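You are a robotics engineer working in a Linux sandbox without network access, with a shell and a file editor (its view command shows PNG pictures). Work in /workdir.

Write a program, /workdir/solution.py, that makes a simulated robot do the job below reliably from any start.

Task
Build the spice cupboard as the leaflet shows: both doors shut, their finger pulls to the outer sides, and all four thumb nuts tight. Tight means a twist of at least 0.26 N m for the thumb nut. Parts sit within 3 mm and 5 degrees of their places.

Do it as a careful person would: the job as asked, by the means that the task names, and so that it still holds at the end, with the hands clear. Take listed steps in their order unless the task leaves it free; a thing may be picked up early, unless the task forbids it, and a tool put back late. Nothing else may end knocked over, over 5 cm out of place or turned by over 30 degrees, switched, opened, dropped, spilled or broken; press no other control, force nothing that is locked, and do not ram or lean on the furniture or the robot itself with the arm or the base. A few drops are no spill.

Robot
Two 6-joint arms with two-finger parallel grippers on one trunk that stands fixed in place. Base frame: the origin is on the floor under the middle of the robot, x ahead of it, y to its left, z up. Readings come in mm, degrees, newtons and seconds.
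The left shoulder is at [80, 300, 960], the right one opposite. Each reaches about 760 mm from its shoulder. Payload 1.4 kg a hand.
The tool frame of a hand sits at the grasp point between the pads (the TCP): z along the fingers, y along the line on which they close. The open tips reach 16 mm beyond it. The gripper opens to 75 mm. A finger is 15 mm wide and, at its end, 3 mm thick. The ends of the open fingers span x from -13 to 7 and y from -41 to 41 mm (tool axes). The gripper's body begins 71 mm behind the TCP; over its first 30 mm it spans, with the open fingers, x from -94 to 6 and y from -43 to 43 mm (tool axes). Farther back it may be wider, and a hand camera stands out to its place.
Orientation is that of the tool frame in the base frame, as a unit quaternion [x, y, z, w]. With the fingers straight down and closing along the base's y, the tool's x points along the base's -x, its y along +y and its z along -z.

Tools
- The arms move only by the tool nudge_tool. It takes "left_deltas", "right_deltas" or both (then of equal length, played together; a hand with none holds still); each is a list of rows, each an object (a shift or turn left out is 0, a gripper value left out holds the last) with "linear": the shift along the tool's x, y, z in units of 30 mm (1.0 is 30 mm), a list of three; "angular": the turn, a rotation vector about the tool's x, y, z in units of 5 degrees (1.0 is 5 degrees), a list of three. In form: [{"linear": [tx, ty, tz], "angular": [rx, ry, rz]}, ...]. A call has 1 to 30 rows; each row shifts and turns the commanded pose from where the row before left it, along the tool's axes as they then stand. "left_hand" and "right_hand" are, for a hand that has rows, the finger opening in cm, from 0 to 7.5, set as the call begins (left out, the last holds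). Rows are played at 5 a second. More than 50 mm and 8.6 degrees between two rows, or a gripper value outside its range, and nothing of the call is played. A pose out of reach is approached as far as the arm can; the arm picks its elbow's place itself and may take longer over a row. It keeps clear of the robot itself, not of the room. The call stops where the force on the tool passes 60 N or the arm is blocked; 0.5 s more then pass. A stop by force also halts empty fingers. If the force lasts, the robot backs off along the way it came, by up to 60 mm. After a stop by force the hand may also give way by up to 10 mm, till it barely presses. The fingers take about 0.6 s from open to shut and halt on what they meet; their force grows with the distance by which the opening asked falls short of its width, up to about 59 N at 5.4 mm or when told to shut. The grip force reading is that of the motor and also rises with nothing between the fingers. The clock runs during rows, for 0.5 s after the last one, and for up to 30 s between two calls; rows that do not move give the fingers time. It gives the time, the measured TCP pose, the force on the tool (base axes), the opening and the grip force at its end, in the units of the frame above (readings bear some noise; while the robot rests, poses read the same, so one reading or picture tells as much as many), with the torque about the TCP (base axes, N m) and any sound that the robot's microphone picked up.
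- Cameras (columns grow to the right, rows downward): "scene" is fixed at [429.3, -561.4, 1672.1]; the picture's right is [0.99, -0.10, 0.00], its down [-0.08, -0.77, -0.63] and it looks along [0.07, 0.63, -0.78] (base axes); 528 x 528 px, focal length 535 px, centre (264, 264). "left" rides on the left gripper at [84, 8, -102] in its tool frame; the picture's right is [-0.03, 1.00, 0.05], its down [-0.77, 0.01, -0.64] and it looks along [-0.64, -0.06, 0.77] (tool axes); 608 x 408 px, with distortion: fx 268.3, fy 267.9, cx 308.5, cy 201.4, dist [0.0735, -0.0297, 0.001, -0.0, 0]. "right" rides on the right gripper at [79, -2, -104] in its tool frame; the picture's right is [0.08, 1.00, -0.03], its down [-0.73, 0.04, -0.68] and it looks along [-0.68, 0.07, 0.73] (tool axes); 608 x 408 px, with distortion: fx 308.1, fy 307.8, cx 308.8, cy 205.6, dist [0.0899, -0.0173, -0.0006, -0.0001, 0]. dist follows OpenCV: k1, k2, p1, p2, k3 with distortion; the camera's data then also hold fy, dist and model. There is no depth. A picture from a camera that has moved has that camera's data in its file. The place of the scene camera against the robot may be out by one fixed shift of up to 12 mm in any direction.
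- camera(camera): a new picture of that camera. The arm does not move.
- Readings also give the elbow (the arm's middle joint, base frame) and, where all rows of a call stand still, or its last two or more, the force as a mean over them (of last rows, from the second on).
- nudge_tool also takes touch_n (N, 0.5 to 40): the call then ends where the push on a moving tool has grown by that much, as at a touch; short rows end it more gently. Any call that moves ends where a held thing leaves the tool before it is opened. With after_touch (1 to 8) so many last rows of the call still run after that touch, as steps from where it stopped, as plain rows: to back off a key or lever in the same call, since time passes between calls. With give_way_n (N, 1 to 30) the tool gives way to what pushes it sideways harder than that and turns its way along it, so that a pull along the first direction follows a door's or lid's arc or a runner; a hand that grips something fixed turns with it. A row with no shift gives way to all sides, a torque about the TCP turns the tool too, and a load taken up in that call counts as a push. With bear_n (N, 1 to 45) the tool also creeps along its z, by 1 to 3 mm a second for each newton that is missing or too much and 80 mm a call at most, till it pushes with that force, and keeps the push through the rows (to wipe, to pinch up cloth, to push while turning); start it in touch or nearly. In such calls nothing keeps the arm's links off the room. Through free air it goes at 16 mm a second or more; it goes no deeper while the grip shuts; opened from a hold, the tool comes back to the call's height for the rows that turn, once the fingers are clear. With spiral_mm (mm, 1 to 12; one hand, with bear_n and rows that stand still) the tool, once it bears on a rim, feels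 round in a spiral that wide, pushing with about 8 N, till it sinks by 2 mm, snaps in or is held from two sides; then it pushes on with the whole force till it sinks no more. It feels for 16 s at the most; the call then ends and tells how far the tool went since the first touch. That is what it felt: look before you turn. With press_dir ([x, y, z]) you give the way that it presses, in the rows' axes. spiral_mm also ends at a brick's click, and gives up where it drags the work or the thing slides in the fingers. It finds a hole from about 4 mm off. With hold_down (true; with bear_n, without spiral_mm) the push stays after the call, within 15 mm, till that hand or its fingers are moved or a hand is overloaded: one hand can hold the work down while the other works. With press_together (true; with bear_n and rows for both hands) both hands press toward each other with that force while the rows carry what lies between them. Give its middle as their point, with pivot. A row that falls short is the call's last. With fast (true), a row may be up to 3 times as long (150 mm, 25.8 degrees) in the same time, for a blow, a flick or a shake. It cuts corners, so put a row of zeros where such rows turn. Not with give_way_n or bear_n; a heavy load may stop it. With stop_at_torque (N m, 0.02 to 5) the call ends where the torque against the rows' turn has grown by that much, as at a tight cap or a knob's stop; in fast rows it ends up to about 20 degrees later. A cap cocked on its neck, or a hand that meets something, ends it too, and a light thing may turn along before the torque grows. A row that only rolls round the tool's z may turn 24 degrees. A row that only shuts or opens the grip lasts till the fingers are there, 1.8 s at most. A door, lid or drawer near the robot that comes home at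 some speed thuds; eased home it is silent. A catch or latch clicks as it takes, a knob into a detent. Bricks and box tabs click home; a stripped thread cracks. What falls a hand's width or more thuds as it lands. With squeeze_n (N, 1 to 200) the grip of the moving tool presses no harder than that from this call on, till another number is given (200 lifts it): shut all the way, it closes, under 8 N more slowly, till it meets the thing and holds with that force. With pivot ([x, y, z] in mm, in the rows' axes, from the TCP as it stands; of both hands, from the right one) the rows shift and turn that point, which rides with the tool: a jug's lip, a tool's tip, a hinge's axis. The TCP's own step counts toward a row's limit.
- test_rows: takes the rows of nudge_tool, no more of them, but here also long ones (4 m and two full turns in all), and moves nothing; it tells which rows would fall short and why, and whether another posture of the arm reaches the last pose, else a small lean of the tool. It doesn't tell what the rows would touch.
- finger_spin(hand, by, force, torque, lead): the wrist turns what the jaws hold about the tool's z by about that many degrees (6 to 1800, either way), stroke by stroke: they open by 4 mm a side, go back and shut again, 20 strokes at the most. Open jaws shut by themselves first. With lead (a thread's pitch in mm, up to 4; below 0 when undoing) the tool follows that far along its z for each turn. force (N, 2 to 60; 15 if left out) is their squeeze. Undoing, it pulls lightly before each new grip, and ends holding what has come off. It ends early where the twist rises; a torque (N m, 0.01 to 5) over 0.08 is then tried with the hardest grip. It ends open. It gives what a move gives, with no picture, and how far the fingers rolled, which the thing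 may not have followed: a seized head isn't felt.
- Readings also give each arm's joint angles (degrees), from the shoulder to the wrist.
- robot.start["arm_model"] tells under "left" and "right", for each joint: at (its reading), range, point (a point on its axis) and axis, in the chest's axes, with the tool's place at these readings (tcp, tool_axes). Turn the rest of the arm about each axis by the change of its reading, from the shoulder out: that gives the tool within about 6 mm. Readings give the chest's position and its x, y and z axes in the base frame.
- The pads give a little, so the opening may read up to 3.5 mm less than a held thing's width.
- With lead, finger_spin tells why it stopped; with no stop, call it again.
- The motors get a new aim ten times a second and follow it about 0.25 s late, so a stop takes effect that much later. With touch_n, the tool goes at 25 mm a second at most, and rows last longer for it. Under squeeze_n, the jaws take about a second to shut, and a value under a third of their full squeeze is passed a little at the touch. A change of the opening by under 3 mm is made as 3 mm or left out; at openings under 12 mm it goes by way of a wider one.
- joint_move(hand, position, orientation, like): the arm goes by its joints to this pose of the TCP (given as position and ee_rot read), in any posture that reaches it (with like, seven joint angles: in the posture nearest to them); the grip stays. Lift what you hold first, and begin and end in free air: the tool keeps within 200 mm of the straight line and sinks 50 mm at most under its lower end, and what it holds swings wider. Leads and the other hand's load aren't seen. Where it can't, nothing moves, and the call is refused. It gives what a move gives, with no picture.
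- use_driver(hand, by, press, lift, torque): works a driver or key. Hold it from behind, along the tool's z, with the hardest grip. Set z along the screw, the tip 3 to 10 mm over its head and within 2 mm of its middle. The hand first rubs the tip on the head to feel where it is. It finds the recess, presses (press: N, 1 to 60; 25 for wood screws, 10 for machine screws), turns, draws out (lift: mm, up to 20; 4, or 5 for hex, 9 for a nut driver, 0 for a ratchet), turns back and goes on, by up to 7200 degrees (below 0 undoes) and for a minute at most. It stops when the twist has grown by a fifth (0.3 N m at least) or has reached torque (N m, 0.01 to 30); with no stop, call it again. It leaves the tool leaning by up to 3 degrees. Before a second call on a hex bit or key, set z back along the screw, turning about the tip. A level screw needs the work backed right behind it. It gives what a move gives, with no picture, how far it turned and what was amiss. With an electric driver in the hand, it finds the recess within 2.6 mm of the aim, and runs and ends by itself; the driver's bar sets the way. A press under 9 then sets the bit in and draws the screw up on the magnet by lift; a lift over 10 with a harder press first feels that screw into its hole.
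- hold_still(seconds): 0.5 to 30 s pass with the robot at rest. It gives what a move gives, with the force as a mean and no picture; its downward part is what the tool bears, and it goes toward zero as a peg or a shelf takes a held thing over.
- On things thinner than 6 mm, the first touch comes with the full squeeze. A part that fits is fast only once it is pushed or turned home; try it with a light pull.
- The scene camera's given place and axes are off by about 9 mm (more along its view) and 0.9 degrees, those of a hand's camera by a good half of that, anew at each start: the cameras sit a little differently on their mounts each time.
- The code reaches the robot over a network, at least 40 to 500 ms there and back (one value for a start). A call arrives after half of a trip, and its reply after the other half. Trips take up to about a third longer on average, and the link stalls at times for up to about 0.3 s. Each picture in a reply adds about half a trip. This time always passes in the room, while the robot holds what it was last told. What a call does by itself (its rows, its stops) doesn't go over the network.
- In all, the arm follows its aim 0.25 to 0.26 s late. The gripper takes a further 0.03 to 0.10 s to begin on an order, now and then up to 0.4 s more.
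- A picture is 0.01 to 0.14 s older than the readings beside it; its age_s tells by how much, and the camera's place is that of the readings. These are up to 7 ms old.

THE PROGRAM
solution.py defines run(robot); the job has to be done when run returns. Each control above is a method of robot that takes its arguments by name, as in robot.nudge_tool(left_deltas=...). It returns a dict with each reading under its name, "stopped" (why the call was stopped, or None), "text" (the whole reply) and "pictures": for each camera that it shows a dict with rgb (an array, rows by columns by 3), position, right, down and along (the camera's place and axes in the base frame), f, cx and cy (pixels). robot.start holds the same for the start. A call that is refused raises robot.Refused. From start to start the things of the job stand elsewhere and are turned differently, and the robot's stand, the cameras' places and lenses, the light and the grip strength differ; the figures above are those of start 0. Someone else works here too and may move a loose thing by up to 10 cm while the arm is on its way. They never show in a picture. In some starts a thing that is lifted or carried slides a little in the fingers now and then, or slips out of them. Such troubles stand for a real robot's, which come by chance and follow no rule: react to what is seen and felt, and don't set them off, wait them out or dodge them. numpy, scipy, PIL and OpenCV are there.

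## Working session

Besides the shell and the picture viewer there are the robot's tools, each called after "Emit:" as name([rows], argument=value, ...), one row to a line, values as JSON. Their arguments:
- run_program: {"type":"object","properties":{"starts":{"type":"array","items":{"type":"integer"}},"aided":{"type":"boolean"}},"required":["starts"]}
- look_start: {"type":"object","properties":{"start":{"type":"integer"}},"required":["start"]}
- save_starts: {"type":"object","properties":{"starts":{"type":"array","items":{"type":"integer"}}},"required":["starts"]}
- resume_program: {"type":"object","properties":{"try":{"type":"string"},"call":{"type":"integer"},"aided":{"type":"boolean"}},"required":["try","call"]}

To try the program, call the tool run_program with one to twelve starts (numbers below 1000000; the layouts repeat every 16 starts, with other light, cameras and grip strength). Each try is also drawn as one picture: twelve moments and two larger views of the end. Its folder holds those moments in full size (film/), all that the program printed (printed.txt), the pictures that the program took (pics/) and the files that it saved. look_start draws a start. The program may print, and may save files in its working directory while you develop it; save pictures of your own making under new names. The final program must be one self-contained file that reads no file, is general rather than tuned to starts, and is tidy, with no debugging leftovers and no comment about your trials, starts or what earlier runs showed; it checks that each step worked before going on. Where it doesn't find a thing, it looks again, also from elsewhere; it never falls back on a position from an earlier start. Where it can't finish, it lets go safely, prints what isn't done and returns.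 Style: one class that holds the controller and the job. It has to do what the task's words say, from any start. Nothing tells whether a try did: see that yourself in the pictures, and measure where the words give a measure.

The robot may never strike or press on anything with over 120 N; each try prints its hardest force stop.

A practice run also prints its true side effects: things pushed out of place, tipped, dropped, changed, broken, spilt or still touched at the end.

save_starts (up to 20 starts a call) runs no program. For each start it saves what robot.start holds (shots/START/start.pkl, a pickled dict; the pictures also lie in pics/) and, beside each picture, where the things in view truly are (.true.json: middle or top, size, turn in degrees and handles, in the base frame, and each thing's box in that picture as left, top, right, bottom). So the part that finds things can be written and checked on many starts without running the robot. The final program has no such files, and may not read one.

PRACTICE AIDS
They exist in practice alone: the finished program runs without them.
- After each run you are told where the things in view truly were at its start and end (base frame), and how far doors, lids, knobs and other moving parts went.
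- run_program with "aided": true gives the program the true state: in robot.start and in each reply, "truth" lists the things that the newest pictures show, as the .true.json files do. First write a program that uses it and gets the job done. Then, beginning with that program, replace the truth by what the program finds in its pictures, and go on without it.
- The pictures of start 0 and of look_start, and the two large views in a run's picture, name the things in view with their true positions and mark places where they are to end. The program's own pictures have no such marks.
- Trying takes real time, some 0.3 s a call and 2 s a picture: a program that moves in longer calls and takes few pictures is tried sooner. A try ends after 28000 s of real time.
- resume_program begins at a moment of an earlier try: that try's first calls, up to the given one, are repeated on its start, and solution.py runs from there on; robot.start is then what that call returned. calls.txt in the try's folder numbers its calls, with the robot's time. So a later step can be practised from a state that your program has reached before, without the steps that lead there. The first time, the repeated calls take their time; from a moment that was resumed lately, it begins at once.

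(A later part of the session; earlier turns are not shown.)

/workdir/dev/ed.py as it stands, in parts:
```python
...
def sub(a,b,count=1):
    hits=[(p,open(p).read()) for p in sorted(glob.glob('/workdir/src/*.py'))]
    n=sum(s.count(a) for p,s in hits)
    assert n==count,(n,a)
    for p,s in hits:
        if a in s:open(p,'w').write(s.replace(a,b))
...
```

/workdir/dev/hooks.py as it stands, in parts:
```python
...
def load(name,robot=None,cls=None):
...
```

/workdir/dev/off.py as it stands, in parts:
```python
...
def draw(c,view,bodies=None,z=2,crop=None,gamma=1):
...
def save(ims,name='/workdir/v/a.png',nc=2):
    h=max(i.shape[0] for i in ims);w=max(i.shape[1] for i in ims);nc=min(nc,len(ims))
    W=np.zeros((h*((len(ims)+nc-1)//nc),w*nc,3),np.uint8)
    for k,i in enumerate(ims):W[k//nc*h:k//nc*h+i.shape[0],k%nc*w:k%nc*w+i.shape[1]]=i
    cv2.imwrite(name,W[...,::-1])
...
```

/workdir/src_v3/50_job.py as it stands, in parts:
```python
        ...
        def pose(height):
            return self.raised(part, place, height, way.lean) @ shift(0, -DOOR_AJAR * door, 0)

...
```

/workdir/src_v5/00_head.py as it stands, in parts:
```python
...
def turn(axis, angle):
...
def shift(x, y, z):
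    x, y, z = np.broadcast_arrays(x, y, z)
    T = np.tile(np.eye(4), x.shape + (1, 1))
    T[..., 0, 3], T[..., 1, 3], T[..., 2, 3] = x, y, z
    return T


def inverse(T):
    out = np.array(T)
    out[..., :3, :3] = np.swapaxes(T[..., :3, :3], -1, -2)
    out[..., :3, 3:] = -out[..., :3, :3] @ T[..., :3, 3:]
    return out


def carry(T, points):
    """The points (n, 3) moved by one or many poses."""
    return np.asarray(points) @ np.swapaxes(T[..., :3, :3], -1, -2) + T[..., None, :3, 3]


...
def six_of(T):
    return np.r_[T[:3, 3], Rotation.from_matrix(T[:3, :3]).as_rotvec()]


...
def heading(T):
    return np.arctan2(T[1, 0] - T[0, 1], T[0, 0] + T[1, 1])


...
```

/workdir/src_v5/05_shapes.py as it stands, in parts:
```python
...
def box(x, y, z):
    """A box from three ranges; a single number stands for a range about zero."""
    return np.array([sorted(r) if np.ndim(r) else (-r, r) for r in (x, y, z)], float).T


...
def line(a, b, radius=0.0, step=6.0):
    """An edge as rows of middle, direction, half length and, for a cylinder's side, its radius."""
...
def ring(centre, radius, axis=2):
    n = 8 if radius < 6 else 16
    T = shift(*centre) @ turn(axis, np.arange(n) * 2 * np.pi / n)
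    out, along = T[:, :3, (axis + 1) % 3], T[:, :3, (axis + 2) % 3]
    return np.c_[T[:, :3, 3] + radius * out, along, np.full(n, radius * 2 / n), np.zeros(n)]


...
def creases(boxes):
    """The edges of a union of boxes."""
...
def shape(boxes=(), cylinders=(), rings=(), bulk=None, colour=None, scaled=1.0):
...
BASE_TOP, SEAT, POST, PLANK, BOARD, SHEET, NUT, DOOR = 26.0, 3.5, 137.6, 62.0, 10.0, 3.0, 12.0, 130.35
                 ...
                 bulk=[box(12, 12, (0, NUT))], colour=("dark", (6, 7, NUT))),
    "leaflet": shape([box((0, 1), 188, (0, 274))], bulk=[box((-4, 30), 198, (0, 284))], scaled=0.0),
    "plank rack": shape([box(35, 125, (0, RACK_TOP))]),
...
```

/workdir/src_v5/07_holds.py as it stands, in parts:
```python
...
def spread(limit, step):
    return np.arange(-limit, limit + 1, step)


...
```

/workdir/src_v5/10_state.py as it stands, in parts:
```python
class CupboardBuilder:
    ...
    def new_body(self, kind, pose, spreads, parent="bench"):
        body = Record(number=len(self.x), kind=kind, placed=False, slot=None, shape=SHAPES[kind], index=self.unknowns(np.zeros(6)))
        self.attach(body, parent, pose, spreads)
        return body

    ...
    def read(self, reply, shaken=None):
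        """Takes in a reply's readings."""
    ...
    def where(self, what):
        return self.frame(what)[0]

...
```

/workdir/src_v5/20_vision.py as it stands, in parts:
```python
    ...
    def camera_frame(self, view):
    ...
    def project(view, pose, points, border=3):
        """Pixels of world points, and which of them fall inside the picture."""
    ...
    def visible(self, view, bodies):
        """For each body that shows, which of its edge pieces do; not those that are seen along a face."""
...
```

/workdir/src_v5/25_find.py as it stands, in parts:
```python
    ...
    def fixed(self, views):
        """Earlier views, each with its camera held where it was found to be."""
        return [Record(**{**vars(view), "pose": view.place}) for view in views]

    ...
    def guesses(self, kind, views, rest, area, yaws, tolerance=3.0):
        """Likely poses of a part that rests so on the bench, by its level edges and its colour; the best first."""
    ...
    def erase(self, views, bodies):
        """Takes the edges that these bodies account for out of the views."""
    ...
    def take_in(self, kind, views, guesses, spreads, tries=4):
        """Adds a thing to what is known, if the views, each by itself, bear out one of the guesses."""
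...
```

View /workdir/v/a.png

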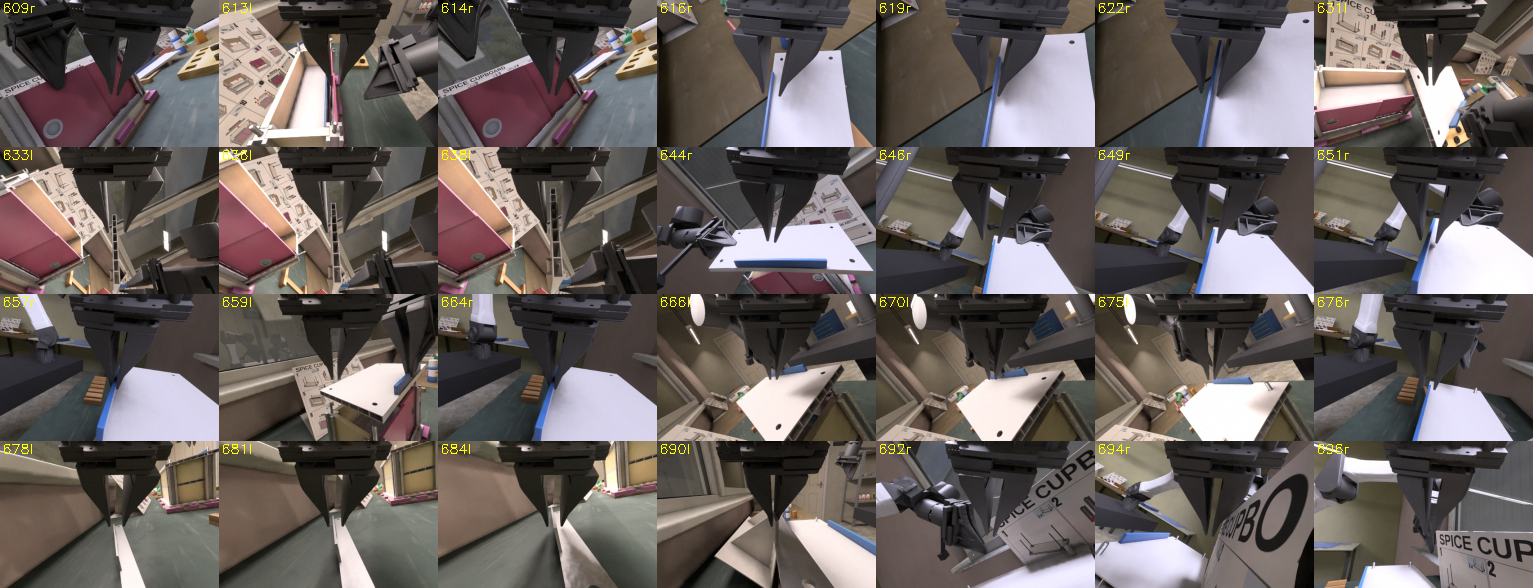

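```bash
cd /workdir && sed -n 1,150p src/30_motion.py; sed -n 37,70p src/25_find.py;  sed -n 90,106p src/25_find.py
```

```text
    # ------------------------------------------------------------ keeping clear

    def reach(self, hand, tools):
        """True joint angles for tool poses, and how far they are inside their ranges."""
        q = backward(hand, tools)
        return q, self.room(hand, q)

    def room(self, hand, q):
        room = np.array(joint_room(q) + 3 * DEG)
        near = room > 0
        room[near] = np.minimum(room[near], joint_room(q[near] - self.joint_error(hand, q[near]) * (1, 1, 0, 1, 1, 1)))
        return room

    def within_reach(self, hand, tool):
        """Joint angles for this pose or, beyond a joint's range, for one that is rather turned than shifted."""
        q, load = backward(hand, tool), self.arms[hand].load
        error = self.joint_error(hand, q.clip(JOINT_LOW, JOINT_HIGH))
        low = JOINT_LOW - JOINT_SPARE * (0.5, 0.5, 0.2, 0.5, 0.5, 0.5) + error.clip(-1.5 * DEG)
        high = JOINT_HIGH + JOINT_SPARE / 2 + error.clip(None, 1.5 * DEG)
        if ((q > low) & (q < high)).all():
            return q
        points = carry(inverse(self.held(hand)), FITS[load.kind].points) if load else np.zeros((1, 3))

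        def off(angles):
            T = inverse(tool) @ forward(hand, angles)
            return np.r_[(carry(T, points) - points).ravel(), 50 * six_of(T)[3:]]

        return least_squares(off, q.clip(low, high), bounds=(low, high), max_nfev=20).x

    def blocks(self, body, pose=None):
        return [block(b * self.size_of(body), self.where(body) if pose is None else pose) for b in body.shape.bulk]

    def obstacles(self, *but):
        """All that stands still, as convex blocks."""
        found = [block(box((0, 1500), 1500, (-60, 0)), self.where("bench"))] + self.unseen
        found += [block(b, np.eye(4)) for b in TRUNK]
        for body in self.bodies + self.racks:
            if not any(body is b for b in but) and not self.in_hand(body):
                found += self.blocks(body)
        return found

    def other_arm(self, hand):
        """The other arm with its load, as it stands and as it is about to stand."""
        other = self.arms[OTHER[hand]]
        found = self.blocks(other.load) if other.load else []
        for q in [self.joints(OTHER[hand]), *other.ahead]:
            found += self.arm_blocks(OTHER[hand], q, other.opening)
        return found

    def hand_beads(self, hand, opening):
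        finger = FINGER_BEADS + (0, opening / 2, 0, 0)
        camera = np.c_[carry(self.lens_pose(hand), CAMERA_BEADS[:, :3]), CAMERA_BEADS[:, 3]]
        return np.r_[finger, finger * (1, -1, 1, 1), HAND_BEADS, camera]

    def body_beads(self, body):
        return np.concatenate([beads(b * self.scale, 0.0, 14.0) for b in body.shape.bulk])

    @staticmethod
    def gap(balls, poses, obstacles, most=25.0):
        """For each pose of a set of balls, their least distance from the obstacles."""
        least = np.full(len(poses), most)
        for first in range(0, len(poses), 400):
            T = poses[first:first + 400].astype(np.float32)
            points = T[:, :3, :3] @ balls[:, :3].T.astype(np.float32) + T[:, :3, 3:]
            low, high, extra = points.min(2), points.max(2), most + balls[:, 3].max()
            for planes, tips in obstacles:
                start, end = tips.min(0) - extra, tips.max(0) + extra
                rows = np.flatnonzero(((high > start) & (low < end)).all(1) & (least[first:first + 400] > -15))
                if len(rows):
                    near = points[rows]
                    i, j = np.nonzero(((near > start[:, None]) & (near < end[:, None])).all(1))
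                    np.minimum.at(least, first + rows[i], -depth_in(planes[None], near[i, :, j]) - balls[j, 3])
        return least

    def clearance(self, hand, q, opening, obstacles, load=None, most=25.0):
        """For each row of joint angles, how far the arm and its load stay from the obstacles."""
        frames = links(hand, q)
        least = self.gap(self.hand_beads(hand, opening), frames[6], obstacles, most)
        for j, balls in ARM_BEADS:
            least = np.minimum(least, self.gap(balls, frames[j], obstacles, most))
        own = [block(b, np.eye(4)) for j, b in ARM_BOXES]
        least = np.minimum(least, self.gap(self.hand_beads(hand, opening), inverse(frames[1]) @ frames[6], own[:1], most))
        if load:
            poses = frames[6] @ inverse(self.where(hand)) @ self.where(load)
            balls = self.body_beads(load)
            least = np.minimum(least, self.gap(balls, poses, obstacles, most))
            for (j, _), limb in zip(ARM_BOXES, own):
                least = np.minimum(least, self.gap(balls[::3], inverse(frames[j]) @ poses, [limb], most))
        return least

    def route(self, hand, goal, opening):
        """Joint waypoints that lead clear of everything to the goal, from two random trees; None if there are none."""
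        ends, load = np.array([self.joints(hand), goal]), self.arms[hand].load
        obstacles = self.obstacles() + self.other_arm(hand)
        tight = np.minimum(self.clearance(hand, ends, opening, obstacles, load), 17) - 3

        def advance(a, b):
            """The end of the free stretch from a toward b."""
            path = np.linspace(a, b, 2 + int(effort(a, b) / 12))
            for first in range(1, len(path), 16):
                q = path[first:first + 16]
                wanted = np.minimum(17, (tight + 0.08 * effort(q[:, None], ends)).min(1))
                shut = np.flatnonzero(self.clearance(hand, q, opening, obstacles, load, 17.0).clip(-15) < wanted)
                if len(shut):
                    return path[max(0, first + shut[0] - 2)]
            return b

        def grow(tree, target):
            chain = tree[np.argmin(effort(np.array([c[-1] for c in tree]), target))]
            q = advance(chain[-1], target)
            if q is target or effort(q, chain[-1]) > 5:
                tree.append(chain + [q])
            return q is target

        trees = [[q] for q in ends[:, None].tolist()]
        if grow(trees[0], ends[1]):
            return [goal]
        for k in range(500):
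            end, wide = k % 2, min(1.0, 0.2 + k / 100)
            if k % 6 < 2:
                target = backward(hand, shift(*self.rng.uniform((-70, -50, 30), (20, 50, 160))) @ forward(hand, ends[end]))
            else:
                target = ends[end] + self.rng.uniform(0, 0.8, 2) @ (np.array([ends[1 - end], UPRIGHT]) - ends[end])
                target += wide * self.rng.normal(0, (20, 20, 25, 30, 25, 35)) * DEG
            grow(trees[end], np.clip(target, JOINT_LOW + JOINT_SPARE, JOINT_HIGH - JOINT_SPARE))
            if grow(trees[1 - end], np.array(trees[end][-1][-1])):
                way = np.array(trees[0][-1] + trees[1][-1][-2::-1])
                for shares in self.rng.uniform(-0.3, 1.3, (25, 2, 1)).clip(0, 1):
                    legs = np.sort(self.rng.choice(len(way) - 1, 2, replace=False))
                    a, b = way[legs] + shares * (way[legs + 1] - way[legs])
                    if advance(a, b) is b:
                        way = np.r_[way[:legs[0] + 1], [a, b], way[legs[1] + 1:]]
                return way[1:][effort(way[1:], way[:-1]) > 0.01]
        return None

    # ------------------------------------------------------------ moving

    def drive(self, hand, path, stride=40.0, opening=None, rest=0, tremble=0.0, shake=False, **options):
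        """Follows true joint angles. A tremble on the way and a fading shake at the end undo the joints' friction."""
        arm = self.arms[hand]
        poses, last = [arm.command], backward(hand, arm.command)
        aims = self.as_read(hand, np.maximum(np.reshape(path, (-1, 6)), JOINT_LOW - JOINT_SPARE))
        aims += tremble * np.outer((-1) ** np.arange(len(aims), 0, -1), SHAKE[0])
        for aim in np.clip(aims, JOINT_LOW - JOINT_SPARE * (1, 1, 1.4, 0.9, 1, 0.7), JOINT_HIGH + 0.7 * JOINT_SPARE):
            for n in itertools.count(1):
                T = np.r_[poses[-1:], forward(hand, np.linspace(last, aim, n + 1)[1:])]
                steps = inverse(T[:-1]) @ T[1:]
                turned = Rotation.from_matrix(steps[:, :3, :3]).magnitude().max()
                if np.linalg.norm(steps[:, :3, 3], axis=1).max() < stride and turned < 8.3 * DEG or n > 200:
                    break
    def guesses(self, kind, views, rest, area, yaws, tolerance=3.0):
        """Likely poses of a part that rests so on the bench, by its level edges and its colour; the best first."""
        form = SHAPES[kind]
        size = self.scale ** form.scaled
        points, along = carry(rest, form.edges[:, :3] * size), form.edges[:, 3:6] @ rest[:3, :3].T
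        solids = form.solids * (1, 1, 1, size) @ inverse(rest) + (0, 0, 0, 0.25)
        upper = (np.abs(along[:, 2]) < 0.2) & (np.bincount(form.labels, np.abs(along[:, 2]))[form.labels] < 3)
        for eye in corners(lambda a, b: np.array([700 * a, 700 * b, 2000])):
            upper &= ~self.hidden(eye, points, solids)
        reach = np.cumsum(form.edges[:, 6] * upper)
        n = int(np.clip(reach[-1] / 6, 24, 100))
        chosen = np.searchsorted(reach, (np.arange(n) + 0.5) / n * reach[-1])
        pieces = [(points[k], np.arctan2(along[k, 1], along[k, 0]), None) for k in chosen]
        if form.colour:
            name, end = form.colour
            spots = np.linspace(end, np.multiply(end, (1, -1, 1)), 10)
            pieces += [(point, 0, name) for point in carry(rest, spots * size)]
        pad = 2 + int(np.linalg.norm(points[:, :2], axis=1).max() / CELL)
        inner = (np.diff(area, axis=0)[0] / CELL).astype(int)
        grid = (np.indices((inner + 2 * pad + 4) // 4 * 4) - pad) * CELL + area[0][:, None, None]
        maps, found = {}, []
        for yaw in yaws:
            score = np.zeros(inner, np.float32)
            for point, angle, colour in pieces:
                key = round(point[2] / 5), colour
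                if key not in maps:
                    maps[key] = self.level_map(views, grid, point[2], tolerance, colour)
                i, j = np.round(turn(2, yaw)[:2, :2] @ point[:2] / CELL).astype(int) + pad
                layer = maps[key][round((angle + yaw) * DIRECTIONS / np.pi) % len(maps[key])]
                score += layer[i:i + inner[0], j:j + inner[1]]
            peaks = (score == cv2.dilate(score, np.ones((7, 7)))) & (score > max(0.07 * n, 0.5 * score.max()))
            found += [(score[i, j] / n, *(area[0] + CELL * np.array([i, j])), yaw) for i, j in np.argwhere(peaks)]
        return [(score, shift(x, y, 0) @ turn(2, yaw) @ rest) for score, x, y, yaw in sorted(found, reverse=True)[:400]]

    def locate(self, body, views, guesses, spreads, tries=5):
        """Fits the body from each of the best distinct guesses; gives the fits, the best first."""
        fold = SYMMETRY.get(body.kind, 1) % 24
        tried, fits = [], []
        for score, guess in guesses:
            if any(np.linalg.norm(guess[:3, 3] - T[:3, 3]) < 0.15 * body.shape.radius + 5
                   and np.cos(fold * (heading(guess @ inverse(T)))) > 0.8 for T in tried) or self.overlaps(body, guess):
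                continue
            tried.append(guess)
            self.attach(body, "bench", guess, spreads)
            fit = self.match(views, [body])
            fit.merit, fit.guess = fit.quality * fit.extent / (fit.extent + 40) + 0.3 * score, guess
            fits += [fit] if fit.extent else []
            if len(tried) == tries:
                break
        return sorted(fits, key=lambda f: -f.merit)
```

```bash
cd /workdir && cat > t62.py <<'E'
import sys;sys.path.insert(0,'dev')
from replay import *
for n in map(int,sys.argv[1:]):
    c=load(f'v/w{n}.pkl');c.racks=[r for r in c.racks if r.kind!='leaflet'];t=time.process_time();c.say=lambda *a:0
    foot=inverse(c.where('bench'))@c.where(c.base)@shift(0,0,-BASE_TOP)
    views=c.fixed(c.views);c.erase(views,c.bodies+c.racks)
    G=c.guesses('leaflet',views,turn(1,30*DEG),foot[:2,3]+np.array([[60,-180],[240,180]]),heading(foot)+spread(20,1)*DEG,4.)
    N=[];c.note=lambda k,a,b,T:N.append('%.2f/%.2f'%(a,b))
    b=c.take_in('leaflet',views,G,(8,12,1,.3,.5,1.5),8)
    print(n,'%.0fs'%(time.process_time()-t),N,foot[:2,3].round(),round(heading(foot)/DEG),b and six_of(inverse(foot)@b.pose@turn(1,-30*DEG))/[1,1,1,DEG,DEG,DEG],flush=True)
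    if b:
        v=max(views[:-1],key=lambda v:sum(len(w) for _,w in c.visible(v,[b])));cv2.imwrite(f'v/l{n}.png',cv2.resize(draw(c,v,[b],z=1),None,fx=.7,fy=.7,interpolation=cv2.INTER_AREA))
E
rm -f v/l*.png; cat par.sh; sh par.sh t62.py | sort -n
```

```text
s=$1;shift
(python $s "$@" 0 1 2 3 4 5 6 7 > v/o1 2>&1 &  python $s "$@" 8 9 10 11 12 13 14 15 > v/o2 2>&1; wait); cat v/o1 v/o2
0 3s ['0.99/0.96', '0.95/0.96'] [603. 140.] 13 [126.66   5.2    3.19  -0.05   0.34   4.47]
1 3s ['0.84/0.93', '0.80/0.92'] [515.   5.] -3 [143.71  -7.44   5.45  -0.64   0.36   0.1 ]
2 3s ['0.83/0.94', '0.82/0.94'] [537.  96.] 6 [137.54 -28.36   5.51  -0.39  -0.36   1.23]
3 4s ['0.88/0.87', '0.84/0.86'] [524.  51.] 1 [112.89 -66.76   0.87  -0.21  -1.01   4.39]
4 3s ['0.69/0.69', '0.68/0.72'] [569. -31.] 0 [111.14 -43.96  -6.4    0.68  -0.02   0.62]
5 4s ['0.56/0.71', '0.47/0.54'] [488. 207.] 15 [121.12 -79.05   5.92   1.84   0.13   5.46]
6 4s ['0.75/0.74', '0.74/0.74'] [569.  21.] 4 [148.16  35.34   2.43  -0.3    0.37  -2.31]
7 3s ['0.96/0.93', '0.83/0.75'] [577. -20.] -6 [123.36 -46.66   1.66   0.08  -0.48   1.97]
8 3s ['0.75/0.73', '0.65/0.72'] [530. -10.] -12 [167.99  65.37   2.41  -0.59   0.34  -1.47]
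9 3s ['0.54/0.68', '0.51/0.49'] [493.  51.] 8 [102.75 -67.81 -19.47  -1.91   0.37  -9.36]
10 3s ['0.64/0.82', '0.64/0.81'] [537. -33.] -5 [160.92 -14.62   0.01  -0.08  -0.69   0.41]
11 4s ['0.73/0.88', '0.71/0.85'] [518. 162.] 7 [133.1  -14.57  -3.59   0.38   0.1    0.06]
12 3s ['0.80/0.95', '0.74/0.95'] [484. 169.] 12 [169.56  30.27   1.54   0.83  -0.16   2.1 ]
13 4s ['0.70/0.72', '0.69/0.71'] [497.  57.] 11 [152.92  -8.93   2.83   0.9    0.33  -0.01]
14 3s ['0.72/0.75', '0.69/0.74'] [493. 257.] 15 [154.63 -98.76   3.1    0.25  -0.26  10.2 ]
15 3s ['0.84/0.86', '0.81/0.84'] [497.  77.] 7 [154.32   3.66   0.45   0.15  -0.34  -1.02]
```

```bash
cd /workdir && python - <<'E'
import sys;sys.path.insert(0,'dev')
from off import *
save([cv2.imread(f'v/l{n}.png') for n in (9,5,4,14)],nc=4)
E
```

```text
(no output)
```

View /workdir/v/a.png

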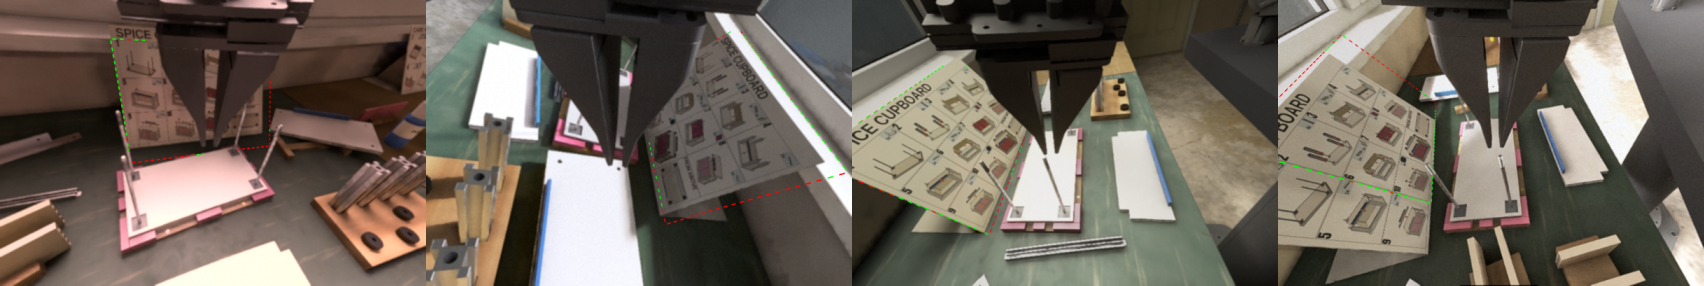

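```bash
cd /workdir && sed -n 60,119p src/05_shapes.py; sed -n 3,36p src/25_find.py; python - <<'E'
import sys;sys.path.insert(0,'dev')
from replay import *
ims=[]
for n in (0,7):
    c=load(f'v/w{n}.pkl');c.racks=[r for r in c.racks if r.kind!='leaflet'];c.say=lambda *a:0
    foot=inverse(c.where('bench'))@c.where(c.base)@shift(0,0,-BASE_TOP)
    views=c.fixed(c.views);c.erase(views,c.bodies+c.racks)
    G=c.guesses('leaflet',views,turn(1,30*DEG),foot[:2,3]+np.array([[60,-180],[240,180]]),heading(foot)+spread(20,1)*DEG,4.)
    b=c.take_in('leaflet',views,G,(8,12,1,.3,.5,1.5),8)
    v=max(views[:-1],key=lambda v:sum(len(w) for _,w in c.visible(v,[b])))
    z,y=np.mgrid[300:-20:-.5,200:-200:-.5];P=carry(c.where(b),np.c_[0*y.ravel(),y.ravel(),z.ravel()])
    px=c.project(v,c.camera_frame(v)[0],P)[0].reshape(*y.shape,2).astype(np.float32)
    im=cv2.remap(v.rgb.astype(np.uint8),px,None,cv2.INTER_CUBIC);ims.append(im)
save(ims)
E
```

```text
def box_edges(b):
    for axis in range(3):
        for i, j in itertools.product((0, 1), repeat=2):
            ends = b.copy()
            ends[:, (axis + 1) % 3], ends[:, (axis + 2) % 3] = b[i, (axis + 1) % 3], b[j, (axis + 2) % 3]
            yield axis, line(*ends)


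def creases(boxes):
    """The edges of a union of boxes."""
    boxes = np.array(boxes)
    for b in boxes:
        for axis, edge in box_edges(b):
            around = np.roll([[0, 1, 1], [0, 1, -1], [0, -1, -1], [0, -1, 1]], axis, 1)
            probes = (edge[:, None, :3] + 0.05 * around)[:, :, None]
            filled = ((probes > boxes[:, 0]) & (probes < boxes[:, 1])).all(-1).any(-1)
            if (filled.sum(1) % 2).any():
                yield edge[filled.sum(1) % 2 == 1]


def model(edges, solids, bulk, scaled=1.0, **more):
    """Edges for matching, solids that hide things, and coarser boxes to keep clear of."""
    bounds = np.array([np.min(bulk, (0, 1)), np.max(bulk, (0, 1))])
    return Record(edges=np.concatenate(edges), labels=np.repeat(np.arange(len(edges)), [len(e) for e in edges]),
                  solids=np.array(solids), bulk=np.array(bulk), bounds=bounds, middle=bounds.mean(0),
                  radius=np.linalg.norm(bounds[1] - bounds[0]) / 2, scaled=scaled, **more)


def shape(boxes=(), cylinders=(), rings=(), bulk=None, colour=None, scaled=1.0):
    edges = list(creases(boxes)) + [ring(*r) for r in rings]
    solids = [box_planes(b) for b in boxes]
    for x, y, low, high, r in cylinders:
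        edges += [line((x, y, low), (x, y, high), side * r) for side in (1, -1)] + [ring((x, y, high), r)]
        for angle in np.arange(4 if r > 6 else 1) * np.pi / 4:
            slab = box(0.92 * r, (0.38 if r > 6 else 0.92) * r, (low, high))
            solids.append(box_planes(slab) @ inverse(shift(x, y, 0) @ turn(2, angle)))
    return model(edges, solids, bulk or boxes, scaled, colour=colour)


def both(make):
    return [make(1), make(-1)]


def corners(make):
    return [make(a, b) for a in (1, -1) for b in (1, -1)]


# Each part is drawn as it sits in the cupboard (x to the back, y to the left), with its origin
# underneath. All sizes are scaled by one factor, which is measured.
ROD_X, ROD_Y, ROD_TOP = 50.0, 120.0, 161.5
BASE_TOP, SEAT, POST, PLANK, BOARD, SHEET, NUT, DOOR = 26.0, 3.5, 137.6, 62.0, 10.0, 3.0, 12.0, 130.35
RACK_FLOOR, RACK_TOP = 6.0, 22.0
SHAPES = {
    "base": shape(
        [box(68, 138, (-16, -SEAT)), box(68, 107.5, (-SEAT, 0))]
        + both(lambda b: box(68, (132.5 * b, 138 * b), (-SEAT, 0)))
        + both(lambda b: box(37.5, (107.5 * b, 132.5 * b), (-SEAT, 0)))
        + corners(lambda a, b: box((62.5 * a, 68 * a), (107.5 * b, 132.5 * b), (-SEAT, 0))),
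        corners(lambda a, b: (ROD_X * a, ROD_Y * b, -SEAT, ROD_TOP, 2.6)),
        bulk=[box(68, 138, (-BASE_TOP, 0)), box(86, 156, (-BASE_TOP, -6))]
    def fixed(self, views):
        """Earlier views, each with its camera held where it was found to be."""
        return [Record(**{**vars(view), "pose": view.place}) for view in views]

    def level_map(self, views, grid, height, tolerance, colour=None):
        """For a level plane over the bench: how well the views agree on an edge (in each direction) or a colour."""
        bench = self.where("bench")
        points = carry(bench, np.dstack([*grid, np.full(grid[0].shape, height)]).reshape(-1, 3))
        points = points.reshape(grid[0].shape + (3,))
        angles = np.arange(DIRECTIONS) * np.pi / DIRECTIONS
        total = np.zeros((1 if colour else DIRECTIONS,) + grid[0].shape, np.float32)
        count = np.full(grid[0].shape, 0.7, np.float32)
        for view in views:
            pose = self.camera_frame(view)[0]
            coarse = points[2::4, 2::4]
            middle, seen = self.project(view, pose, coarse)
            seen[seen] = ~self.hidden(pose[:3, 3], coarse[seen], self.screens(view))
            slopes = np.stack([self.project(view, pose, coarse + bench[:3, k])[0] - middle for k in (0, 1)], -2)
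            bins = self.direction_bins(np.c_[np.cos(angles), np.sin(angles)] @ slopes)
            i, j = np.nonzero(seen.repeat(4, 0).repeat(4, 1))
            pixels, inside = self.project(view, pose, points[i, j])
            i, j, (u, v) = i[inside], j[inside], (pixels[inside] + 0.5).astype(int).T
            weight = np.minimum(1, np.abs(np.linalg.det(slopes)) * 5).astype(np.float32)[i // 4, j // 4]
            if colour:
                value = view.colours[colour][v, u]
            else:
                near = np.maximum(0, 1 - view.distance * np.float32(0.1 / tolerance))
                chance = np.array([cv2.blur(n[::4, ::4], (9, 9)) for n in near])
                k = bins[i // 4, j // 4].T
                value = near[k, v, u] - 0.7 * chance[k, v // 4, u // 4]
            total[:, i, j] += value * weight
            count[i, j] += weight
        return total / count
```

View /workdir/v/a.png

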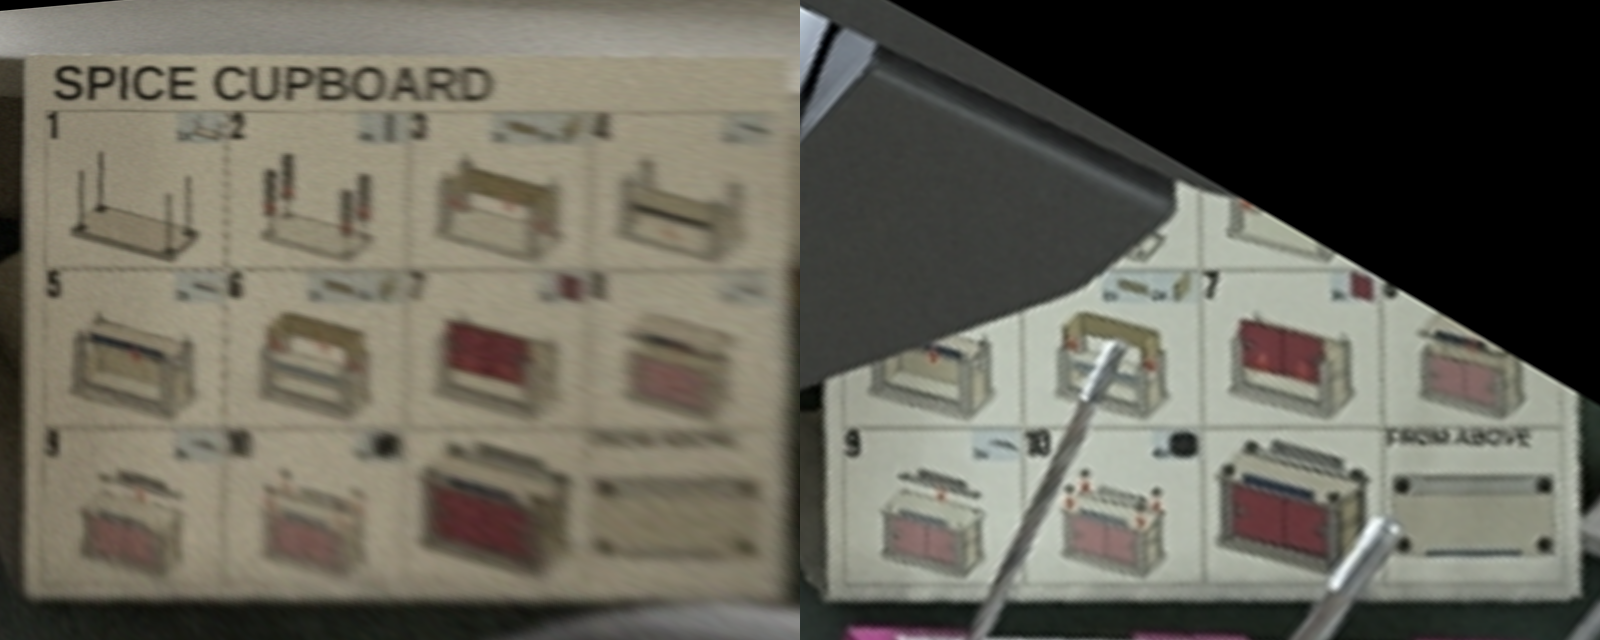

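```bash
cd /workdir && cat dev/ed.py | head -20; sed -n 40,59p src/05_shapes.py; python - <<'E'
import sys;sys.path.insert(0,'dev')
from ed import *
sub('''def shape(boxes=(), cylinders=(), rings=(), bulk=None, colour=None, scaled=1.0):
    edges = list(creases(boxes)) + [ring(*r) for r in rings]''','''def shape(boxes=(), cylinders=(), rings=(), lines=(), bulk=None, colour=None, scaled=1.0):
    edges = list(creases(boxes)) + [ring(*r) for r in rings] + [line(*ends) for ends in lines]''')
sub('''    "leaflet": shape([box((0, 1), 188, (0, 274))], bulk=[box((-4, 30), 198, (0, 284))], scaled=0.0),''','''    "leaflet": shape([box((0, 1), 188, (0, 274))], lines=[((0, -179, z), (0, 179, z)) for z in (86.5, 165, 244)]
                     + [((0, y, 8), (0, y, 244)) for y in (-89.5, 0, 89.5)],
                     bulk=[box((-4, 30), 198, (0, 284)), box((30, 105), 175, (0, 170))], scaled=0.0),''')
E
sed -i 's/views,turn(1,30\*DEG),foot/views,shift(0,0,2.5)@turn(1,30*DEG),foot/; s/(8,12,1,.3,.5,1.5),8)/(2,16,2,.2,.3,.5),8)/' t62.py; python dev/off.py; sh par.sh t62.py | sort -n
```

```text
import glob
def sub(a,b,count=1):
    hits=[(p,open(p).read()) for p in sorted(glob.glob('/workdir/src/*.py'))]
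    n=sum(s.count(a) for p,s in hits)
    assert n==count,(n,a)
    for p,s in hits:
        if a in s:open(p,'w').write(s.replace(a,b))
def put(name,text):
    """replace a method (text may be empty)"""
    import re
    for p in sorted(glob.glob('/workdir/src/*.py')):
        s=open(p).read();m=re.search(r'(    @\w+\n)?    def %s\(.*?(?=\n    def |\n    @|\n    # ---|\n\ndef |\Z)'%name,s,re.S)
        if m:
            open(p,'w').write(s[:m.start()]+(text.strip('\n')+'\n'+s[m.end():] if text else s[m.end()+1:]));return
    raise KeyError(name)
    heights = solids[..., :3].astype(np.float32) @ points.T.astype(np.float32) + solids[..., 3:].astype(np.float32)
    return -heights.max(1).min(0)


def line(a, b, radius=0.0, step=6.0):
    """An edge as rows of middle, direction, half length and, for a cylinder's side, its radius."""
    a, b = np.array(a, float), np.array(b, float)
    length = np.linalg.norm(b - a)
    n = int(np.clip(round(length / step), 1, 8 + length / 20))
    middles = a + np.outer((np.arange(n) + 0.5) / n, b - a)
    return np.c_[middles, np.tile(np.r_[unit(b - a), length / n / 2, radius], (n, 1))]


def ring(centre, radius, axis=2):
    n = 8 if radius < 6 else 16
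    T = shift(*centre) @ turn(axis, np.arange(n) * 2 * np.pi / n)
    out, along = T[:, :3, (axis + 1) % 3], T[:, :3, (axis + 2) % 3]
    return np.c_[T[:, :3, 3] + radius * out, along, np.full(n, radius * 2 / n), np.zeros(n)]


0 5s ['0.91/0.81', '0.86/0.77'] [603. 140.] 13 [127.29   5.25   2.73  -0.04   0.14   4.51]
1 5s ['0.76/0.82', '0.72/0.82'] [515.   5.] -3 [143.81  -7.06   6.15  -0.42   0.17  -0.08]
2 5s ['0.81/0.88', '0.79/0.89'] [537.  96.] 6 [138.68 -31.46   4.43  -0.07   0.     1.35]
3 5s ['0.86/0.81', '0.77/0.83'] [524.  51.] 1 [111.94 -66.63   1.76  -0.16  -0.52   4.41]
4 5s ['0.51/0.69', '0.51/0.64'] [569. -31.] 0 [109.77 -42.87   1.85   0.03  -0.4   -1.  ]
5 5s ['0.43/0.56', '0.42/0.50'] [488. 207.] 15 None
6 5s ['0.49/0.49', '0.47/0.48'] [569.  21.] 4 None
7 4s ['0.87/0.81', '0.77/0.85'] [577. -20.] -6 [123.08 -47.21   1.63   0.14  -0.29   2.19]
8 5s ['0.68/0.77', '0.65/0.75'] [530. -10.] -12 [168.44  64.34   1.81  -0.33   0.07  -1.14]
9 5s ['0.55/0.66', '0.55/0.74'] [493.  51.] 8 [134.89 -62.27   1.24  -0.86  -0.13  -7.34]
10 5s ['0.81/0.81', '0.72/0.79'] [537. -33.] -5 [159.08 -13.47   2.08   0.11  -0.07   0.49]
11 5s ['0.78/0.83', '0.76/0.82'] [518. 162.] 7 [131.98 -12.5    1.11   0.2   -0.21  -1.53]
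12 5s ['0.83/0.88', '0.82/0.86'] [484. 169.] 12 [167.73  30.14   3.71   0.28   0.01   1.59]
13 5s ['0.67/0.69', '0.65/0.70'] [497.  57.] 11 [153.15  -8.94   1.83   0.59  -0.45  -0.21]
14 5s ['0.75/0.79', '0.74/0.79'] [493. 257.] 15 [137.32  -0.88   2.71  -0.12  -0.29   9.83]
15 6s ['0.66/0.69', '0.66/0.71'] [497.  77.] 7 [153.75   3.68   1.36   0.28   0.14  -0.94]
```

```bash
cd /workdir && python - <<'E'
s=open('t62.py').read()
s=s.replace("    N=[]","    print([(round(float(s),2),*(inverse(foot)@T)[:2,3].round().astype(int).tolist(),round(heading(inverse(foot)@T)/DEG)) for s,T in G[:4]],end=' ');G=[(s,T@shift(0,y,0)) for s,T in G for y in (0,-42,42,-84,84)]\n    N=[]").replace(',.5),8)',',1),12)')
open('t62.py','w').write(s)
E
sh par.sh t62.py
```

```text
[(0.48, 128, -2, 5), (0.48, 127, 14, 5), (0.48, 126, 12, 4), (0.47, 126, 24, 5)] 0 7s ['0.89/0.81', '0.71/0.61'] [603. 140.] 13 [127.59   4.71   2.53  -0.13   0.09   4.35]
[(0.41, 151, -12, 1), (0.41, 151, -25, 1), (0.41, 149, -22, 0), (0.41, 150, -2, 2)] 1 7s ['0.76/0.82', '0.68/0.67'] [515.   5.] -3 [143.87  -7.09   6.11  -0.41   0.14  -0.05]
[(0.38, 140, -32, 2), (0.36, 142, -40, 1), (0.36, 140, -12, 2), (0.35, 142, -35, 3)] 2 6s ['0.80/0.84', '0.70/0.66'] [537.  96.] 6 [140.64 -31.64   2.79  -0.63  -0.03   0.65]
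[(0.44, 111, -60, 4), (0.43, 111, -67, 5), (0.43, 113, -85, 4), (0.42, 109, -45, 4)] 3 6s ['0.86/0.83', '0.66/0.65'] [524.  51.] 1 [112.09 -66.67   2.05  -0.21  -0.3    4.28]
[(0.27, 107, -43, -1), (0.27, 107, -30, -2), (0.26, 107, -33, -1), (0.25, 107, -43, -2)] 4 6s ['0.54/0.63', '0.46/0.49'] [569. -31.] 0 [108.9  -42.68  -4.94   0.85   0.26   1.02]
[(0.22, 110, -52, 3), (0.22, 108, -3, 0), (0.22, 113, -90, 4), (0.22, 107, 42, 0)] 5 6s ['0.44/0.41', '0.43/0.41'] [488. 207.] 15 None
[(0.2, 141, 16, -2), (0.19, 141, 19, -3), (0.19, 143, 44, -2), (0.19, 142, 29, -2)] 6 7s ['0.51/0.51', '0.49/0.49'] [569.  21.] 4 None
[(0.35, 121, -50, 2), (0.35, 122, -40, 2), (0.34, 123, -47, 1), (0.34, 121, -25, 2)] 7 5s ['0.89/0.83', '0.78/0.67'] [577. -20.] -6 [123.54 -46.62   1.32   0.12  -0.29   2.16]
[(0.35, 166, 60, 0), (0.34, 166, 75, 0), (0.34, 167, 57, -1), (0.33, 164, 57, -2)] 8 6s ['0.72/0.77', '0.56/0.56'] [530. -10.] -12 [168.23  65.04   2.06  -0.55   0.03  -1.38]
[(0.24, 134, -54, -7), (0.24, 135, -42, -6), (0.24, 131, -77, -7), (0.24, 133, -57, -6)] 9 6s ['0.55/0.57', '0.48/0.62'] [493.  51.] 8 None
[(0.32, 158, -21, 0), (0.31, 158, 2, 0), (0.31, 157, -13, 1), (0.31, 156, -33, 1)] 10 6s ['0.79/0.77', '0.62/0.64'] [537. -33.] -5 [159.1  -13.45   2.07   0.11  -0.16   0.5 ]
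[(0.37, 130, -11, -2), (0.36, 130, -29, -2), (0.34, 130, -11, -3), (0.34, 128, -24, -3)] 11 6s ['0.78/0.82', '0.66/0.58'] [518. 162.] 7 [132.11 -12.38   1.     0.2   -0.24  -1.54]
[(0.41, 169, 36, 1), (0.41, 169, 36, 2), (0.41, 169, 26, 1), (0.4, 169, 49, 2)] 12 6s ['0.81/0.84', '0.72/0.69'] [484. 169.] 12 [167.94  30.22   3.5    0.4    0.04   1.71]
[(0.34, 152, -7, -1), (0.34, 151, -12, -2), (0.34, 151, 18, -2), (0.34, 152, 21, -1)] 13 6s ['0.67/0.63', '0.61/0.54'] [497.  57.] 11 [152.78  -8.9    2.2    0.48  -0.57  -0.36]
[(0.37, 140, -19, 10), (0.37, 138, -5, 10), (0.37, 136, -5, 11), (0.36, 139, -21, 11)] 14 6s ['0.76/0.80', '0.69/0.79'] [493. 257.] 15 [137.13  -0.7    3.3    0.16  -0.71  10.04]
[(0.35, 161, 0, -1), (0.33, 162, -13, -1), (0.33, 161, 0, 0), (0.32, 162, 2, -2)] 15 6s ['0.68/0.70', '0.54/0.58'] [497.  77.] 7 [153.75   3.65   1.28   0.19  -0.02  -1.01]
```

```bash
cd /workdir && cat > t63.py <<'E'
import sys;sys.path.insert(0,'dev')
from replay import *
ims=[]
for n in (4,5,6,9):
    c=load(f'v/w{n}.pkl');c.racks=[r for r in c.racks if r.kind!='leaflet'];c.say=lambda *a:0
    foot=inverse(c.where('bench'))@c.where(c.base)@shift(0,0,-BASE_TOP)
    views=c.fixed(c.views);c.erase(views,c.bodies+c.racks)
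    G=c.guesses('leaflet',views,shift(0,0,2.5)@turn(1,30*DEG),foot[:2,3]+np.array([[60,-180],[240,180]]),heading(foot)+spread(20,1)*DEG,4.)
    b=c.new_body('leaflet',G[0][1],np.ones(6))
    for v in sorted(views[:-1],key=lambda v:-sum(len(w) for _,w in c.visible(v,[b])))[:3]+views[-1:]:
        z,y=np.mgrid[310:-30:-1,240:-240:-1.2];P=carry(c.where(b),np.c_[0*y.ravel(),y.ravel(),z.ravel()])
        px=c.project(v,c.camera_frame(v)[0],P)[0].reshape(*y.shape,2).astype(np.float32)
        im=cv2.remap(v.rgb.astype(np.uint8),px,None,cv2.INTER_CUBIC);cv2.rectangle(im,(43,36),(357,310),(0,255,0));ims.append(im)
save(ims,nc=4)
E
python t63.py
```

```text
(no output)
```

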